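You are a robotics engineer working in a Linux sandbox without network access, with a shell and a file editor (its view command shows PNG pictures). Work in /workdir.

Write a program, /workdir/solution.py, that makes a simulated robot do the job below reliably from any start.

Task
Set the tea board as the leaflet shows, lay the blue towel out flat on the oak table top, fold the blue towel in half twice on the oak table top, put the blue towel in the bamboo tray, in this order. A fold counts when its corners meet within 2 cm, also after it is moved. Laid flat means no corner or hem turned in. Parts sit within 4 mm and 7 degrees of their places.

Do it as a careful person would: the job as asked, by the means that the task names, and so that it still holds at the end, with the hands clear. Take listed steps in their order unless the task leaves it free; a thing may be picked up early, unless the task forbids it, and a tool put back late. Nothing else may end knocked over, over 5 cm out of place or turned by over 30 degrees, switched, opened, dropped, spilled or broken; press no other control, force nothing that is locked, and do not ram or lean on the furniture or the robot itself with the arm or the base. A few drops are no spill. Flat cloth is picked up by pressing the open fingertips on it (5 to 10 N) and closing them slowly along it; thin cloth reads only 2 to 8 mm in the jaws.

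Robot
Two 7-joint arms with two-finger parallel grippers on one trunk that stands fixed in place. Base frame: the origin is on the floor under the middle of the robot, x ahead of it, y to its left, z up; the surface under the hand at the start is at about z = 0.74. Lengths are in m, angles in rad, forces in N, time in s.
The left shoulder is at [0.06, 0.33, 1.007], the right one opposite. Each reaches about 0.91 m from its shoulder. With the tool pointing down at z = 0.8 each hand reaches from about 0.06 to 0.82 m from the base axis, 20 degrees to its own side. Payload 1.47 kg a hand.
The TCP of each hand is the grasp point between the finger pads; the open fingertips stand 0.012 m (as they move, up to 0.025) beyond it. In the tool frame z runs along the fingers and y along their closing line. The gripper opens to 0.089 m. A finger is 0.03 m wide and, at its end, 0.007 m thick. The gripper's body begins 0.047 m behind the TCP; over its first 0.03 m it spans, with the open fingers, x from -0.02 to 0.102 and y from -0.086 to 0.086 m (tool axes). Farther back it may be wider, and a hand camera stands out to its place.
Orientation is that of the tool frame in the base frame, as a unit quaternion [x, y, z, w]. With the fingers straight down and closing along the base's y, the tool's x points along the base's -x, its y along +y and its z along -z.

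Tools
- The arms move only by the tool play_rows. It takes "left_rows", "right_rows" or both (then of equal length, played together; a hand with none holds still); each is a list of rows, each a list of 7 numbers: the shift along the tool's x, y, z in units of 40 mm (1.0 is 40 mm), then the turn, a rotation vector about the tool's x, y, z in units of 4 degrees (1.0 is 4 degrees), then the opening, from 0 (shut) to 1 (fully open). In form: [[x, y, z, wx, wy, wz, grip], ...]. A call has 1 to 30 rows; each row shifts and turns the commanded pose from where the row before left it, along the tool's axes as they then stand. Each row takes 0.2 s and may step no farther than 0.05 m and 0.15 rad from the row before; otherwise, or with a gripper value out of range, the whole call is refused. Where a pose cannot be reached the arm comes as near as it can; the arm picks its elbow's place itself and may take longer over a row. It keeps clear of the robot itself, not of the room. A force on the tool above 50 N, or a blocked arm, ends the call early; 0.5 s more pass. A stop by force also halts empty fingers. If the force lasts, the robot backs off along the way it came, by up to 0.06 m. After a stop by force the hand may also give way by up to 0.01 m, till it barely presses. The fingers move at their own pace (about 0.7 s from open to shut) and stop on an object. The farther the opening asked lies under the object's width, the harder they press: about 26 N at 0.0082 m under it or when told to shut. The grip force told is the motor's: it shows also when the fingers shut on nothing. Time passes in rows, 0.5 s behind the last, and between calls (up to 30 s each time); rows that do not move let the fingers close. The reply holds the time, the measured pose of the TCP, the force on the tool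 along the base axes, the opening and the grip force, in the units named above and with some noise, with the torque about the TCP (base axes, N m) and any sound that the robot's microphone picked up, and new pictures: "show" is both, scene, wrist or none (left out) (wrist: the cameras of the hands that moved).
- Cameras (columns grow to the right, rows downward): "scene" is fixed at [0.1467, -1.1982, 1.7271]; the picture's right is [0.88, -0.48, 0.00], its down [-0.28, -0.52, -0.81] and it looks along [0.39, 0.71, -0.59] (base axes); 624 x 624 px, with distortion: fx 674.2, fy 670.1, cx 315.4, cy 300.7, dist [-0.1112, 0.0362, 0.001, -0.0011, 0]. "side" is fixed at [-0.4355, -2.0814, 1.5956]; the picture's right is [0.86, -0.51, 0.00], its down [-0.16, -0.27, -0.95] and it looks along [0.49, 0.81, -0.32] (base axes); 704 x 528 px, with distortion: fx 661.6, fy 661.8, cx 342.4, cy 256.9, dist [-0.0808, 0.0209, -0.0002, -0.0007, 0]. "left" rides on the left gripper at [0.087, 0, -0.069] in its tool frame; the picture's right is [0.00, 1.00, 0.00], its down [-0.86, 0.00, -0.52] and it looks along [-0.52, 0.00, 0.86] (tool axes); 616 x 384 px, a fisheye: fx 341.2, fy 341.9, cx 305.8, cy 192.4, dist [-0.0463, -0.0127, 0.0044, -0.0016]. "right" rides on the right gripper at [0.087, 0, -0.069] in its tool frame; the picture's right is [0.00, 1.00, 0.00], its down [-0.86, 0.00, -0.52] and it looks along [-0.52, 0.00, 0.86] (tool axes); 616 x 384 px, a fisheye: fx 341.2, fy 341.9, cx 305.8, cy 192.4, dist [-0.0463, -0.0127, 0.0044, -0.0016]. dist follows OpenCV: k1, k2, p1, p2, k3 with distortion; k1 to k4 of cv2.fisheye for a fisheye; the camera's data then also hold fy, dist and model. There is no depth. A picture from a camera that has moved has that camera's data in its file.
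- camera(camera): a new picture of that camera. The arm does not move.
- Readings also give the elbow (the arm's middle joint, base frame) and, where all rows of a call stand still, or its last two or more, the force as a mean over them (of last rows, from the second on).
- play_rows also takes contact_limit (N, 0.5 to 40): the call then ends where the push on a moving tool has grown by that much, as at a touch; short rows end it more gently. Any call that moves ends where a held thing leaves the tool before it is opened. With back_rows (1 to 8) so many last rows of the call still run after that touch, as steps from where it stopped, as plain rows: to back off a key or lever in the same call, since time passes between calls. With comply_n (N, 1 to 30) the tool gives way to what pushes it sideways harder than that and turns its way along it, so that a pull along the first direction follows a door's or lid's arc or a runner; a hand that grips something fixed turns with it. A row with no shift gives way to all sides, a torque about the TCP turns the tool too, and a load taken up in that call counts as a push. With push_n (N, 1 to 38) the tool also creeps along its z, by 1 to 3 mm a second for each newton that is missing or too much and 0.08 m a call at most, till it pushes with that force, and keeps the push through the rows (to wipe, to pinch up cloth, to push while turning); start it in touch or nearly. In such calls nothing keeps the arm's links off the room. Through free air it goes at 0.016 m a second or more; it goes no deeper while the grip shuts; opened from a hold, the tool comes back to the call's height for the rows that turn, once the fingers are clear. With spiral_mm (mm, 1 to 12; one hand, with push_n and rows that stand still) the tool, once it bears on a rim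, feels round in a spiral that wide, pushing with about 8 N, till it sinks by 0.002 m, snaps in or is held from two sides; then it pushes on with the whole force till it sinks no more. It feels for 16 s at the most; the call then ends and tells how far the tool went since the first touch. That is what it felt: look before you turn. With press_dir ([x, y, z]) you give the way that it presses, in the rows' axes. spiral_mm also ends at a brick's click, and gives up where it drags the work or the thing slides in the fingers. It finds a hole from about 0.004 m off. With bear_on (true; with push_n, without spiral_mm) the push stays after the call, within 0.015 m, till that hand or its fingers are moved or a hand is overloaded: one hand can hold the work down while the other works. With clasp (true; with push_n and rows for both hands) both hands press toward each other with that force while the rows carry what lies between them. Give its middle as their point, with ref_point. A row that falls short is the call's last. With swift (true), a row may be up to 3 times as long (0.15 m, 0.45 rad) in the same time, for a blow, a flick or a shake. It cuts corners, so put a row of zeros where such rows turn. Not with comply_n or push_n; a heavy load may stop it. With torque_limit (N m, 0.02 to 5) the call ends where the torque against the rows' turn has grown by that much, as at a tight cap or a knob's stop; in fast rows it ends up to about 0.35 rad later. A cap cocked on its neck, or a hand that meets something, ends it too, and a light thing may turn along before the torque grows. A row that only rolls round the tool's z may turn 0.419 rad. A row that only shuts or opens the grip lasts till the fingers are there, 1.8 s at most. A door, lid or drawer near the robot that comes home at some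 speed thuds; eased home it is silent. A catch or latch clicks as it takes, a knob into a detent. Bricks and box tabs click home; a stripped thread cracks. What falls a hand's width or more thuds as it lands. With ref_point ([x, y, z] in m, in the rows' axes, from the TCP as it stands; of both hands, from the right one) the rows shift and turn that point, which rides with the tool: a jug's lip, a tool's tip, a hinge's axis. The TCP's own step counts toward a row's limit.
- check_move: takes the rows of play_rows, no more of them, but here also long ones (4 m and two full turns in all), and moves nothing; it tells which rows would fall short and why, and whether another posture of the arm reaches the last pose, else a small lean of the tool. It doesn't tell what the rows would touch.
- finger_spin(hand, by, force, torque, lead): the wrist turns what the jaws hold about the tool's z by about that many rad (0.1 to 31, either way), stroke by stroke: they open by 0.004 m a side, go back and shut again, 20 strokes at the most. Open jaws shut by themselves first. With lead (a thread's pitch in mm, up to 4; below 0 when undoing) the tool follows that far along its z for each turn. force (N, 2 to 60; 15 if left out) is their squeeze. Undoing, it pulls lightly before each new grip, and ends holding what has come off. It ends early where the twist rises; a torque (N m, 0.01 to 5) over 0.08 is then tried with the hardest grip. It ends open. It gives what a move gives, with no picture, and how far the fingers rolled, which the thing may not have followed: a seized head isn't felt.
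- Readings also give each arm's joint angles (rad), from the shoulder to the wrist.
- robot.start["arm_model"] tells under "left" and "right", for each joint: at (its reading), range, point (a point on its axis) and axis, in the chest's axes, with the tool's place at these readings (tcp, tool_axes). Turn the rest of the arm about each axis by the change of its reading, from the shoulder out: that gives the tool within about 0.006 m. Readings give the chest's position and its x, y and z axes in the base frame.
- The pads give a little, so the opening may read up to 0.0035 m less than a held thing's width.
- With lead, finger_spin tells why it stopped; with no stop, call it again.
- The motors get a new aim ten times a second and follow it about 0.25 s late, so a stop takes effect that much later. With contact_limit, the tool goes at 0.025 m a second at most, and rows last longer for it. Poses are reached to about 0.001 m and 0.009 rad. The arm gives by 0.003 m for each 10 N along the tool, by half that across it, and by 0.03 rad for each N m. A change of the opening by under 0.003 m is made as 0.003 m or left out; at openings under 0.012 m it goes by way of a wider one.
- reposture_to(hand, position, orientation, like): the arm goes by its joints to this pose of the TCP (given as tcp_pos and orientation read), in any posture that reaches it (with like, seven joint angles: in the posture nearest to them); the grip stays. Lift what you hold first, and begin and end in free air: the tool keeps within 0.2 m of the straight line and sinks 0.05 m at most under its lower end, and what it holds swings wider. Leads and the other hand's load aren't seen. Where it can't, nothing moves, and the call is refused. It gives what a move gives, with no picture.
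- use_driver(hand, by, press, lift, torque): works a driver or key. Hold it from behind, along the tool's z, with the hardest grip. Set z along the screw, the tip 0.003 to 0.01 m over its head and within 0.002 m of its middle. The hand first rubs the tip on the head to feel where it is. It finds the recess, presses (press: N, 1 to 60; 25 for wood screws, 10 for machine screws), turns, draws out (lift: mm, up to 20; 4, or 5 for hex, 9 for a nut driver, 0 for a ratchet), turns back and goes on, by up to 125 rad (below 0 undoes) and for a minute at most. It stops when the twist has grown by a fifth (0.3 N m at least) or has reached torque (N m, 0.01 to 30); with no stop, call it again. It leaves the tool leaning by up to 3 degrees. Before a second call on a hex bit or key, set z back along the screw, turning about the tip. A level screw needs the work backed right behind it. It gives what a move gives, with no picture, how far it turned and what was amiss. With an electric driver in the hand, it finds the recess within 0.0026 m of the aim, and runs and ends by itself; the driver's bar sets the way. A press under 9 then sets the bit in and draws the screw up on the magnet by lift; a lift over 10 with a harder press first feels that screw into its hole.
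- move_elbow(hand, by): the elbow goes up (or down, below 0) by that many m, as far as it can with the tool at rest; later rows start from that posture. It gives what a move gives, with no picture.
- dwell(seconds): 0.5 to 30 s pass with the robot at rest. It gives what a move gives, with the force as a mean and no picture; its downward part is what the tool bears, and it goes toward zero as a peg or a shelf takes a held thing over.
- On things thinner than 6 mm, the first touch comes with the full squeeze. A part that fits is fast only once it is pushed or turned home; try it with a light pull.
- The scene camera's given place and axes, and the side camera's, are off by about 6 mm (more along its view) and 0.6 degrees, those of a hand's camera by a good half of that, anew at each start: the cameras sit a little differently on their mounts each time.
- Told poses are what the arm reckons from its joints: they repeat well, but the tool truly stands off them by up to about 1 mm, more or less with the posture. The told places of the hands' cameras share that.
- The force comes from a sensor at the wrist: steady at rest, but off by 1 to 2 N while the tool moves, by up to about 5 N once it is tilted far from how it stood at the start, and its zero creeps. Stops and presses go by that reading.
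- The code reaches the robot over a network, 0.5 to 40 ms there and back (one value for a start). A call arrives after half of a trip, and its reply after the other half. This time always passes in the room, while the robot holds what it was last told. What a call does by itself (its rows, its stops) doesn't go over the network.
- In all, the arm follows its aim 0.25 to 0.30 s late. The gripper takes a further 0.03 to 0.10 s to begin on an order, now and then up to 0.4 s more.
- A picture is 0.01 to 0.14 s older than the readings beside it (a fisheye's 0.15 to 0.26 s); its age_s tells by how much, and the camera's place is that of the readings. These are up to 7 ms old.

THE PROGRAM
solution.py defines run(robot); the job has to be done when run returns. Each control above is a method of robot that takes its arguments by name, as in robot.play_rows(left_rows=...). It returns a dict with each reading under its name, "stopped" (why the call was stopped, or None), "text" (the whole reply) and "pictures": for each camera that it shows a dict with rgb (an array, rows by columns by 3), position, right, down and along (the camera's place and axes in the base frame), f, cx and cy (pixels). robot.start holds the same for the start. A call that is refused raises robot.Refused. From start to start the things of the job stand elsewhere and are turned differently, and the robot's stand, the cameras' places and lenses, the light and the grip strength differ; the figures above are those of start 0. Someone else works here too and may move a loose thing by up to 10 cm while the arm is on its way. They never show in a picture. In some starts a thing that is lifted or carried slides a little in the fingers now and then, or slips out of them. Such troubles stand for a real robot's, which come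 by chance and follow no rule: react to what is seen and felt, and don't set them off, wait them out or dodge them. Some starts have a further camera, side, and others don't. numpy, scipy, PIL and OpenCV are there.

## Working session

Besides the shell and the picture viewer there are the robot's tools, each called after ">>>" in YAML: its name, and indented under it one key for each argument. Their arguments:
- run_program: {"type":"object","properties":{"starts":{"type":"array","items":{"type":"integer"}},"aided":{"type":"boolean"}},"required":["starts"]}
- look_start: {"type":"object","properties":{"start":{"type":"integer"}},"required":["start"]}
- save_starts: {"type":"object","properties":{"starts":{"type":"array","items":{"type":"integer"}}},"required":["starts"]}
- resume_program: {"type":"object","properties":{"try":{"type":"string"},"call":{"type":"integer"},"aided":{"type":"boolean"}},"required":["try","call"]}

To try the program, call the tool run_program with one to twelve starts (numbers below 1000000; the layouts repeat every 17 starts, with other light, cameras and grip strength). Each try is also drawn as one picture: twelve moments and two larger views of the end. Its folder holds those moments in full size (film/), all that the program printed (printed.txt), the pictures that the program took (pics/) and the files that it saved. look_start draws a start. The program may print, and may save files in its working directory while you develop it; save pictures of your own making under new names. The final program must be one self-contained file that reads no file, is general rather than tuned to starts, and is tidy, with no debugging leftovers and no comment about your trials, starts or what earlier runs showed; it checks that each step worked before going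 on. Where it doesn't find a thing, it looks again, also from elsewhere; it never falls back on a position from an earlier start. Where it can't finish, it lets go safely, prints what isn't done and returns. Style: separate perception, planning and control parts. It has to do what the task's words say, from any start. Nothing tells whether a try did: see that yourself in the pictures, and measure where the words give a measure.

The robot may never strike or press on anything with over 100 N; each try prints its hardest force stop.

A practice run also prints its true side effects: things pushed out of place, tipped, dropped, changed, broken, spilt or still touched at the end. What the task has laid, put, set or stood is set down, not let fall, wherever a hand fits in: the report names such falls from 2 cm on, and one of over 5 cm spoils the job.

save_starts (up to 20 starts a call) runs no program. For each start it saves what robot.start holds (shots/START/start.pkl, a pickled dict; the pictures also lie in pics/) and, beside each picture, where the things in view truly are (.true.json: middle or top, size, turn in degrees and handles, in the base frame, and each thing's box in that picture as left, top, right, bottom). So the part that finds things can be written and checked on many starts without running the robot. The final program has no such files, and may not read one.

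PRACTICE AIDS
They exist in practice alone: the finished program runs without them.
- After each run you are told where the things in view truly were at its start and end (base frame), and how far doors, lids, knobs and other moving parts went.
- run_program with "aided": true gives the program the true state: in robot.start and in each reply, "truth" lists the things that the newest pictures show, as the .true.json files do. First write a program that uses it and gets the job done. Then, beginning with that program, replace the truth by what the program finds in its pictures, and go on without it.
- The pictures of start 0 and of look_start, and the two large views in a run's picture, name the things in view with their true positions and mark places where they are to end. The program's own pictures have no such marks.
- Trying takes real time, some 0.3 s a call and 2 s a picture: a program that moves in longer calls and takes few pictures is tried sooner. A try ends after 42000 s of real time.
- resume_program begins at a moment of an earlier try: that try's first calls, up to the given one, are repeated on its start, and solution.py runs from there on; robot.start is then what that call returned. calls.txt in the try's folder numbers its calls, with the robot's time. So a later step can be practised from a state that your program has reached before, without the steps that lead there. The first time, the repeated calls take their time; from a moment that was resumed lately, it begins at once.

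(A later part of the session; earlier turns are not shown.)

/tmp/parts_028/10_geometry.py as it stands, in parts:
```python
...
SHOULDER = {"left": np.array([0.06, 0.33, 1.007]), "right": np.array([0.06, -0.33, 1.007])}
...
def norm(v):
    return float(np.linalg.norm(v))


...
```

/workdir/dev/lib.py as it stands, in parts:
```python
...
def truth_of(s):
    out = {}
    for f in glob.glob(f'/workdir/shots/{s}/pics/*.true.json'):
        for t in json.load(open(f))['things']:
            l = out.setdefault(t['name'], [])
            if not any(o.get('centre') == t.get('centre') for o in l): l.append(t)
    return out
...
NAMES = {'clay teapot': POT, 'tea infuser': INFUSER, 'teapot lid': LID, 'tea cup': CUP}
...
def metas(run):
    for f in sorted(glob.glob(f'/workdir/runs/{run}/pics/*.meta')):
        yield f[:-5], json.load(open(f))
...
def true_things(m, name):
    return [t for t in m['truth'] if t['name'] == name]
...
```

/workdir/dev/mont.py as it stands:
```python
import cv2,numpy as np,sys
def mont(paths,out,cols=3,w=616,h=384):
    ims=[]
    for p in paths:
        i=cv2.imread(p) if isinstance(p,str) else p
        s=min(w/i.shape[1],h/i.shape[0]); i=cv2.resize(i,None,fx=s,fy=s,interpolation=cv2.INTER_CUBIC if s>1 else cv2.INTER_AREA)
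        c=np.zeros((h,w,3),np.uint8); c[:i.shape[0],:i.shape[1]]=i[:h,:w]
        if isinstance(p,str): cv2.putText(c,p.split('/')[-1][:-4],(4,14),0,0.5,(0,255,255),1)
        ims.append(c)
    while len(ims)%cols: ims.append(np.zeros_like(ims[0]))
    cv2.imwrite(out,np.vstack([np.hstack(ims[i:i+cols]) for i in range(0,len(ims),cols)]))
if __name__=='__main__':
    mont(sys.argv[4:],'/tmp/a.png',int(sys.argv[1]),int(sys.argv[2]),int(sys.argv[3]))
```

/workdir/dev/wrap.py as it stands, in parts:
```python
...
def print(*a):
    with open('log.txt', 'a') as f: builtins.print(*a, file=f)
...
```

```bash
cd /workdir; for d in runs/0[123][0-9]_start*; do s=${d##*start}; s=${s%%_*}; if [ $((s % 17)) = 11 ] && [ -f $d/trace.txt ]; then echo $d $(grep -m1 RESULT $d/log.txt | cut -c1-90); fi; done; grep -n "" runs/030_start980/trace.txt | sed -n 28,62p | sed 's/ M\[[^]]*\]//; s/real=[0-9]* //' | cut -c1-330
```

```text
runs/011_start11
runs/012_start11
runs/014_start113 RESULT pot 0.7 z0.752 t0 yaw0 | ser 0.3 z0.780 t0 | lid 0.3 z0.811 t0 | cup 1.4 z0.752 t0
runs/028_start538 RESULT pot 1.0 z0.752 t0 yaw-6 | ser 1.0 z0.780 t0 | lid 1.0 z0.811 t0 | cup 1.2 z0.752 t0
runs/029_start640 RESULT pot 1.2 z0.752 t0 yaw0 | ser 1.9 z0.780 t0 | lid 1.7 z0.811 t0 | cup 1.4 z0.752 t0
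runs/030_start980
28:28 t=50.2 hover/look_from/travel  | r [0.5492, -0.3494, 0.8757] F[-0.2, 0.1, 0.0] op0.0888 ff0 q -0.1 0.2 0.1 2.1 -0.0 0.9 -0.1
29:29 camera pics/036_right.png hover/look_from/view
30:30 t=53.5 hover/look_from/travel  | r [0.2392, -0.3339, 0.8385] F[-0.3, 0.2, 0.3] op0.0708 ff0 q -0.3 -1.1 0.4 3.2 0.4 1.1 -0.4
31:31 camera pics/039_right.png hover/look_from/view
32:32 t=54.5 set_part/take_and_set/grip  | r [0.2401, -0.3329, 0.8387] F[0.1, 0.1, 0.1] op0.0708 ff0 q -0.3 -1.1 0.4 3.2 0.4 1.1 -0.5 !! right hand out of reach, approached as far as the arm can: row 2 (row 2: the arm would meet the robot's body; short by 0.018 m and 0.0 rad)
33:33 t=55.4 take_and_set/grip/raise_elbow  | r [0.2402, -0.333, 0.8387] F[0.0, 0.2, -0.1] op0.0708 ff0 q -0.3 -1.1 0.4 3.2 0.4 1.1 -0.5
34:34 t=56.8 take_and_set/grip/_rejoin  | r [0.2402, -0.334, 0.8387] F[-0.1, -0.1, 0.0] op0.0708 ff0 q -0.3 -1.1 0.4 3.2 0.4 1.1 -0.5
35:35 t=57.5 set_part/take_and_set/grip  | r [0.2402, -0.334, 0.8387] F[-0.1, -0.1, 0.1] op0.0708 ff0 q -0.3 -1.1 0.4 3.2 0.4 1.1 -0.5 !! right hand out of reach, approached as far as the arm can: row 1 (row 1: the arm would meet the robot's body; short by 0.018 m and 0.0 rad)
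36:36 t=58.4 take_and_set/grip/raise_elbow  | r [0.2402, -0.334, 0.8387] F[-0.3, 0.0, 0.1] op0.0708 ff0 q -0.3 -1.1 0.4 3.2 0.4 1.1 -0.5
37:37 t=59.9 take_and_set/grip/_rejoin  | r [0.2402, -0.334, 0.8387] F[-0.2, 0.0, 0.2] op0.0708 ff0 q -0.3 -1.1 0.4 3.2 0.4 1.1 -0.5
38:38 t=60.7 set_part/take_and_set/grip  | r [0.2402, -0.334, 0.8387] F[-0.1, -0.1, 0.0] op0.0708 ff0 q -0.3 -1.1 0.4 3.2 0.4 1.1 -0.5 !! right hand out of reach, approached as far as the arm can: row 1 (row 1: the arm would meet the robot's body; short by 0.018 m and 0.0 rad)
39:39 t=61.5 grip/let_go/jaws  | r [0.2402, -0.334, 0.8387] F[-0.4, -0.2, 0.1] op0.0708 ff0 q -0.3 -1.1 0.4 3.2 0.4 1.1 -0.5
40:40 t=62.2 take_and_set/grip/let_go  | r [0.2398, -0.334, 0.8575] F[-0.1, 0.0, 0.0] op0.0708 ff0 q -0.3 -1.1 0.4 3.1 0.4 1.2 -0.5
41:41 t=63.5 hover/look_from/travel  | r [0.2396, -0.3332, 0.8378] F[-0.2, 0.0, 0.1] op0.0708 ff0 q -0.3 -1.1 0.4 3.2 0.4 1.1 -0.5
42:42 camera pics/051_right.png hover/look_from/view
43:43 t=64.5 set_part/take_and_set/grip  | r [0.2404, -0.3335, 0.8381] F[0.0, 0.0, 0.1] op0.0708 ff0 q -0.3 -1.1 0.4 3.2 0.4 1.1 -0.5 !! right hand out of reach, approached as far as the arm can: row 2 (row 2: the arm would meet the robot's body; short by 0.017 m and 0.0 rad)
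44:44 t=65.3 take_and_set/grip/raise_elbow  | r [0.2405, -0.3335, 0.8381] F[-0.5, -0.2, 0.1] op0.0708 ff0 q -0.3 -1.1 0.4 3.2 0.4 1.1 -0.5
45:45 t=66.7 take_and_set/grip/_rejoin  | r [0.2402, -0.3334, 0.8381] F[-0.2, 0.0, 0.2] op0.0708 ff0 q -0.3 -1.1 0.4 3.2 0.4 1.1 -0.5
46:46 t=67.5 set_part/take_and_set/grip  | r [0.2401, -0.3334, 0.838] F[-0.4, -0.1, 0.0] op0.0708 ff0 q -0.3 -1.1 0.4 3.2 0.4 1.1 -0.5 !! right hand out of reach, approached as far as the arm can: row 1 (row 1: the arm would meet the robot's body; short by 0.018 m and 0.0 rad)
47:47 t=68.3 take_and_set/grip/raise_elbow  | r [0.2401, -0.3334, 0.838] F[-0.4, 0.2, 0.1] op0.0708 ff0 q -0.3 -1.1 0.4 3.2 0.4 1.1 -0.5
48:48 t=69.7 take_and_set/grip/_rejoin  | r [0.24, -0.3334, 0.8379] F[-0.2, 0.0, 0.1] op0.0708 ff0 q -0.3 -1.1 0.4 3.2 0.4 1.1 -0.5
49:49 t=70.5 set_part/take_and_set/grip  | r [0.24, -0.3334, 0.8379] F[-0.2, 0.1, 0.2] op0.0708 ff0 q -0.3 -1.1 0.4 3.2 0.4 1.1 -0.5 !! right hand out of reach, approached as far as the arm can: row 1 (row 1: the arm would meet the robot's body; short by 0.018 m and 0.0 rad)
50:50 t=71.2 grip/let_go/jaws  | r [0.24, -0.3334, 0.8379] F[-0.3, 0.1, -0.1] op0.0708 ff0 q -0.3 -1.1 0.4 3.2 0.4 1.1 -0.5
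51:51 t=72.0 take_and_set/grip/let_go  | r [0.2396, -0.3335, 0.8567] F[-0.3, -0.1, -0.1] op0.0708 ff0 q -0.3 -1.1 0.4 3.1 0.4 1.2 -0.5
52:52 t=73.5 hover/look_from/travel  | r [0.2396, -0.3339, 0.838] F[-0.2, 0.0, -0.1] op0.0708 ff0 q -0.3 -1.1 0.4 3.2 0.4 1.1 -0.5
53:53 camera pics/064_right.png hover/look_from/view
54:54 t=74.5 set_part/take_and_set/grip  | r [0.2397, -0.3339, 0.8381] F[-0.2, 0.0, 0.1] op0.0708 ff0 q -0.3 -1.1 0.4 3.2 0.4 1.1 -0.5 !! right hand out of reach, approached as far as the arm can: row 2 (row 2: the arm would meet the robot's body; short by 0.018 m and 0.0 rad)
55:55 t=75.3 take_and_set/grip/raise_elbow  | r [0.2396, -0.3339, 0.8381] F[-0.2, 0.2, 0.0] op0.0708 ff0 q -0.3 -1.1 0.4 3.2 0.4 1.1 -0.5
56:56 t=76.7 take_and_set/grip/_rejoin  | r [0.2396, -0.3339, 0.8381] F[-0.3, -0.2, -0.1] op0.0708 ff0 q -0.3 -1.1 0.4 3.2 0.4 1.1 -0.5
57:57 t=77.7 set_part/take_and_set/grip  | r [0.2399, -0.3327, 0.8382] F[-0.2, -0.2, 0.2] op0.0708 ff0 q -0.3 -1.1 0.4 3.2 0.4 1.1 -0.5 !! right hand out of reach, approached as far as the arm can: row 2 (row 2: the arm would meet the robot's body; short by 0.018 m and 0.0 rad)
58:58 t=78.5 take_and_set/grip/raise_elbow  | r [0.2399, -0.3327, 0.8381] F[-0.4, -0.2, 0.2] op0.0708 ff0 q -0.3 -1.1 0.4 3.2 0.4 1.1 -0.5
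59:59 t=79.9 take_and_set/grip/_rejoin  | r [0.2398, -0.3327, 0.8381] F[-0.1, -0.1, -0.1] op0.0708 ff0 q -0.3 -1.1 0.4 3.2 0.4 1.1 -0.5
60:60 t=80.7 set_part/take_and_set/grip  | r [0.2399, -0.3327, 0.8381] F[-0.5, -0.2, 0.1] op0.0708 ff0 q -0.3 -1.1 0.4 3.2 0.4 1.1 -0.5 !! right hand out of reach, approached as far as the arm can: row 1 (row 1: the arm would meet the robot's body; short by 0.018 m and 0.0 rad)
61:61 t=81.4 grip/let_go/jaws  | r [0.2399, -0.3327, 0.8381] F[-0.1, 0.0, -0.2] op0.0708 ff0 q -0.3 -1.1 0.4 3.2 0.4 1.1 -0.5
62:62 t=82.2 take_and_set/grip/let_go  | r [0.2396, -0.3331, 0.8573] F[-0.2, 0.0, 0.0] op0.0708 ff0 q -0.3 -1.1 0.4 3.1 0.4 1.2 -0.5
```

```bash
cd /workdir; for r in 014_start113 028_start538 029_start640; do echo $r; grep -E "\| r \[0\.2[0-5]" runs/$r/trace.txt | head -7 | sed 's/ M\[[^]]*\]//; s/real=[0-9]* //' | cut -c1-250; done
python3 - <<'E'
exec(open('/workdir/dev/lib.py').read())
import os
for s in range(17):
    if not os.path.exists(f'/workdir/shots/{s}'): continue
    T=truth_of(s)
    print(s,[(n[-4:],round(norm(np.array(t['centre'][:2])-SHOULDER['right'][:2]),2)) for n in NAMES for t in T.get(n,[])], T['tea board'][0]['centre'][:2], T['tea board'][0]['yaw'], T['bamboo tray'][0]['centre'][:2],T['bamboo tray'][0]['yaw'])
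E
```

```text
014_start113
32 t=55.6 hover/look_from/travel  | r [0.239, -0.3343, 0.8384] F[-0.1, -0.3, -0.1] op0.0708 ff0 q -0.3 -1.1 0.4 3.2 0.4 1.1 -0.5
34 t=56.7 set_part/take_and_set/grip  | r [0.2393, -0.3342, 0.8374] F[0.2, 0.2, 0.1] op0.0708 ff0 q -0.3 -1.1 0.4 3.2 0.4 1.1 -0.5 !! right hand out of reach, approached as far as the arm can: row 2 (row 2: the arm would meet the robot's body; short 
35 t=57.6 take_and_set/grip/raise_elbow  | r [0.2393, -0.3342, 0.8375] F[0.2, 0.2, 0.1] op0.0708 ff0 q -0.3 -1.1 0.4 3.2 0.4 1.1 -0.5
36 t=59.0 take_and_set/grip/_rejoin  | r [0.2396, -0.3343, 0.8385] F[0.1, 0.3, 0.2] op0.0708 ff0 q -0.3 -1.1 0.4 3.2 0.4 1.1 -0.5
37 t=59.8 set_part/take_and_set/grip  | r [0.2396, -0.3343, 0.8385] F[0.1, 0.2, 0.0] op0.0708 ff0 q -0.3 -1.1 0.4 3.2 0.4 1.1 -0.5 !! right hand out of reach, approached as far as the arm can: row 1 (row 1: the arm would meet the robot's body; short 
38 t=60.6 take_and_set/grip/raise_elbow  | r [0.2396, -0.3343, 0.8385] F[0.2, 0.2, 0.0] op0.0708 ff0 q -0.3 -1.1 0.4 3.2 0.4 1.1 -0.5
39 t=62.0 take_and_set/grip/_rejoin  | r [0.2405, -0.3337, 0.8385] F[0.1, 0.2, 0.1] op0.0708 ff0 q -0.3 -1.1 0.4 3.2 0.4 1.1 -0.5
028_start538
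30 t=53.4 hover/look_from/travel  | r [0.2395, -0.3335, 0.8373] F[0.3, 0.3, 0.2] op0.0708 ff0 q 0.3 -1.1 -0.4 3.2 -0.5 1.1 0.1
32 t=54.8 set_part/take_and_set/grip  | r [0.2407, -0.3336, 0.8033] F[0.2, 0.1, 0.2] op0.0708 ff0 q 0.6 -1.2 -1.0 3.2 -1.0 1.2 0.4
33 t=56.2 set_part/take_and_set/grip  | r [0.2398, -0.3323, 0.79] F[0.1, 0.1, 0.2] op0.0708 ff0 q 0.7 -1.2 -1.2 3.2 -1.2 1.2 0.5
34 t=57.6 take_and_set/grip/jaws  | r [0.2397, -0.3323, 0.7902] F[0.0, 0.2, 0.6] op0.0568 ff26 q 0.7 -1.2 -1.2 3.2 -1.2 1.2 0.5
132 t=180.7 hover/look_from/travel  | r [0.2431, -0.2023, 0.8401] F[0.1, 0.2, 0.7] op0.0600 ff0 q 1.0 -0.8 -0.4 3.0 -0.4 0.9 1.6
134 t=182.0 set_part/take_and_set/grip  | r [0.2425, -0.2039, 0.8085] F[0.0, 0.3, 0.5] op0.0600 ff0 q 1.0 -0.7 -0.5 3.1 -0.5 0.7 1.6
135 t=183.8 set_part/take_and_set/grip  | r [0.2425, -0.2038, 0.7797] F[0.0, -0.2, 0.4] op0.0600 ff0 q 0.9 -0.5 -0.5 3.1 -0.5 0.5 1.6
029_start640
30 t=53.2 hover/look_from/travel  | r [0.2382, -0.3329, 0.8369] F[0.1, 0.2, 0.0] op0.0709 ff0 q 0.4 -1.1 -0.5 3.2 -0.6 1.1 0.2
32 t=54.7 set_part/take_and_set/grip  | r [0.2396, -0.3343, 0.8033] F[0.1, 0.3, -0.1] op0.0709 ff0 q 0.6 -1.2 -1.0 3.2 -1.0 1.2 0.4
33 t=55.9 set_part/take_and_set/grip  | r [0.2404, -0.3338, 0.789] F[0.2, 0.3, 0.2] op0.0709 ff0 q 0.6 -1.2 -1.2 3.2 -1.2 1.2 0.5
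34 t=57.1 take_and_set/grip/jaws  | r [0.2405, -0.3338, 0.7891] F[0.2, 0.1, 0.5] op0.0568 ff24 q 0.6 -1.2 -1.2 3.2 -1.2 1.2 0.5
96 t=143.8 hover/look_from/travel  | r [0.2598, -0.1496, 0.8416] F[0.0, 0.4, -0.1] op0.0601 ff0 q 1.1 -0.5 -0.4 2.9 -0.3 0.8 1.6
136 t=242.8 look/view_of/travel  | l [0.36, 0.4499, 1.0187] F[-1.3, 0.0, -0.6] op0.0449 ff0 q 0.1 -0.6 -0.4 2.4 -0.2 1.3 -2.5 | r [0.2365, -0.1627, 1.0831] F[0.0, 0.5, 0.0] op0.0888 M[-0.06, 0.0, -0.03] ff0 q 0.9 -1.4 -0.1 2.8 -0.1 1.2 0.1
150 t=277.4 drawn/draw_flat/jaws  | l [0.2671, 0.1897, 0.7672] F[-1.3, -1.0, 4.7] op0.0449 ff1 q 2.7 0.6 -1.9 3.0 1.0 0.6 1.0 | r [0.2372, -0.0894, 0.7646] F[1.2, 0.0, 5.0] op0.0449 M[-0.1, -0.05, 0.0] ff0 q 0.7 -0.1 0.2 2.9 0.0 0.4 -0.7
0 [('apot', 0.47), ('user', 0.35), (' lid', 0.44), (' cup', 0.46), (' cup', 0.35), (' cup', 0.57), (' cup', 0.44)] [0.66, -0.407] -89.0 [0.48, 0.26] -90.0
1 [('apot', 0.42), ('user', 0.29), (' lid', 0.38), (' cup', 0.44), (' cup', 0.4), (' cup', 0.32), (' cup', 0.41)] [0.586, -0.259] -88.0 [0.43, 0.31] -90.0
2 [('apot', 0.27), ('user', 0.23), (' lid', 0.25), (' cup', 0.26), (' cup', 0.44), (' cup', 0.35), (' cup', 0.33)] [0.482, -0.299] -89.0 [0.33, 0.31] -90.0
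3 [('apot', 0.23), ('user', 0.29), (' lid', 0.33), (' cup', 0.51), (' cup', 0.5), (' cup', 0.44), (' cup', 0.35)] [0.496, -0.085] -96.0 [0.33, 0.46] -90.0
4 [('apot', 0.33), ('user', 0.25), (' lid', 0.34), (' cup', 0.35), (' cup', 0.44), (' cup', 0.29), (' cup', 0.36)] [0.55, -0.218] -85.0 [0.38, 0.36] -90.0
5 [('apot', 0.28), ('user', 0.2), (' lid', 0.31), (' cup', 0.32), (' cup', 0.4), (' cup', 0.3), (' cup', 0.48)] [0.508, -0.208] -89.0 [0.33, 0.41] -90.0
6 [('apot', 0.27), ('user', 0.32), (' lid', 0.36), (' cup', 0.36), (' cup', 0.43), (' cup', 0.29), (' cup', 0.53)] [0.535, -0.269] 91.0 [0.38, 0.36] -90.0
7 [('apot', 0.39), ('user', 0.22), (' lid', 0.35), (' cup', 0.32), (' cup', 0.37), (' cup', 0.43), (' cup', 0.38)] [0.548, -0.185] 84.0 [0.38, 0.36] -90.0
8 [('apot', 0.31), ('user', 0.24), (' lid', 0.46), (' cup', 0.44), (' cup', 0.38), (' cup', 0.28), (' cup', 0.34)] [0.548, -0.4] 90.0 [0.38, 0.26] -90.0
9 [('apot', 0.25), ('user', 0.24), (' lid', 0.32), (' cup', 0.54), (' cup', 0.42), (' cup', 0.47), (' cup', 0.35)] [0.527, -0.21] 91.0 [0.38, 0.41] -90.0
10 [('apot', 0.33), ('user', 0.27), (' lid', 0.45), (' cup', 0.32), (' cup', 0.53), (' cup', 0.26), (' cup', 0.35)] [0.555, -0.304] -86.0 [0.38, 0.36] -90.0
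11 [('apot', 0.29), ('user', 0.18), (' lid', 0.29), (' cup', 0.27), (' cup', 0.34), (' cup', 0.22), (' cup', 0.3)] [0.5, -0.287] 97.0 [0.33, 0.31] -90.0
12 [('apot', 0.31), ('user', 0.23), (' lid', 0.36), (' cup', 0.46), (' cup', 0.31), (' cup', 0.34), (' cup', 0.37)] [0.546, -0.232] -85.0 [0.38, 0.36] -90.0
13 [('apot', 0.41), ('user', 0.34), (' lid', 0.44), (' cup', 0.39), (' cup', 0.56), (' cup', 0.32), (' cup', 0.45)] [0.636, -0.327] -90.0 [0.48, 0.31] -90.0
14 [('apot', 0.29), ('user', 0.48), (' lid', 0.33), (' cup', 0.34), (' cup', 0.42), (' cup', 0.24), (' cup', 0.35)] [0.543, -0.286] -97.0 [0.38, 0.36] -90.0
15 [('apot', 0.35), ('user', 0.27), (' lid', 0.43), (' cup', 0.35), (' cup', 0.59), (' cup', 0.36), (' cup', 0.46)] [0.592, -0.279] -88.0 [0.43, 0.36] -90.0
16 [('apot', 0.39), ('user', 0.3), (' lid', 0.41), (' cup', 0.36), (' cup', 0.49), (' cup', 0.39), (' cup', 0.48)] [0.601, -0.299] -91.0 [0.43, 0.31] -90.0
```

```bash
cd /workdir; grep -n "op0.036\|op0.035" runs/030_start943/trace.txt | head -3 | cut -c1-100; n=$(grep -n "grip/jaws.*op0.03[56]" runs/030_start943/trace.txt | head -1 | cut -d: -f1); sed -n "$((n-6)),$((n+5))p" runs/030_start943/trace.txt | sed 's/real=[0-9]* //' | cut -c1-250; python3 - <<'E'
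exec(open('/workdir/dev/lib.py').read())
for f,m in list(metas('030_start943'))[-24:-14]:
    print(f[-9:],m['call'],m['who'][0],[(t['centre'],t['tilt']) for t in true_things(m,'tea cup') if t['foot_top_z'][0]<.75])
E
```

```text
129:129 t=212.2 real=699 take_and_set/grip/jaws  | r [0.2992, -0.1838, 0.7796] F[0.3, 0.2, 0.2] op0.
123 camera pics/148_right.png hover/look_from/view
124 t=206.7 hover/look_from/travel  | r [0.2963, -0.1847, 0.841] F[0.0, 0.3, 0.1] op0.0597 M[-0.03, 0.01, 0.0] ff0 q -0.2 -0.6 0.8 2.8 0.6 0.9 0.8
125 t=208.0 look_from/travel/raise_elbow  | r [0.297, -0.1841, 0.841] F[0.2, 0.0, 0.1] op0.0597 M[0.01, 0.03, 0.0] ff0 q 0.2 -0.5 0.4 2.9 0.3 0.7 1.0
126 camera pics/151_right.png hover/look_from/view
127 t=209.4 set_part/take_and_set/grip  | r [0.2987, -0.1839, 0.8083] F[0.0, 0.1, 0.1] op0.0597 M[0.0, 0.0, 0.0] ff0 q 0.2 -0.4 0.4 2.9 0.3 0.6 1.1
128 t=211.2 set_part/take_and_set/grip  | r [0.2992, -0.1838, 0.7796] F[0.3, 0.0, 0.2] op0.0597 M[0.0, 0.04, 0.0] ff0 q 0.1 -0.2 0.5 2.9 0.2 0.4 1.1
129 t=212.2 take_and_set/grip/jaws  | r [0.2992, -0.1838, 0.7796] F[0.3, 0.2, 0.2] op0.0356 M[-0.03, 0.05, 0.0] ff0 q 0.1 -0.2 0.5 2.9 0.2 0.4 1.1
130 t=213.2 grip/let_go/jaws  | r [0.2992, -0.1838, 0.7796] F[0.3, 0.1, 0.3] op0.0597 M[-0.01, 0.04, 0.0] ff0 q 0.1 -0.2 0.5 2.9 0.2 0.4 1.1
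131 t=214.2 take_and_set/grip/let_go  | r [0.2992, -0.1834, 0.8146] F[0.3, -0.1, -0.2] op0.0597 M[0.02, 0.06, 0.0] ff0 q 0.2 -0.4 0.4 2.9 0.3 0.6 1.1
132 t=215.5 hover/look_from/travel  | r [0.2991, -0.1845, 0.8408] F[0.2, -0.1, -0.1] op0.0597 M[0.03, 0.03, 0.0] ff0 q 0.2 -0.5 0.4 2.9 0.3 0.7 1.0
133 camera pics/159_right.png hover/look_from/view
134 t=222.3 lookout/look_from/travel  | r [0.3976, -0.0012, 1.056] F[0.2, -0.2, -0.2] op0.0888 M[0.04, 0.04, -0.01] ff0 q 0.5 0.2 0.1 1.5 0.2 1.7 -2.1
176_right 148 lookout [([0.336, -0.133, 0.763], 63)]
178_right 150 lookout [([0.336, -0.133, 0.763], 63)]
180_right 152 lookout [([0.336, -0.133, 0.763], 63)]
182_right 154 lookout [([0.336, -0.133, 0.763], 63)]
185_right 156 lookout [([0.336, -0.133, 0.763], 63)]
187_right 158 lookout [([0.336, -0.133, 0.763], 63)]
189_right 160 lookout [([0.336, -0.133, 0.763], 63)]
191_right 162 lookout [([0.336, -0.133, 0.763], 63)]
193_right 164 lookout [([0.336, -0.133, 0.763], 63)]
196_right 166 lookout [([0.336, -0.133, 0.763], 63)]
```

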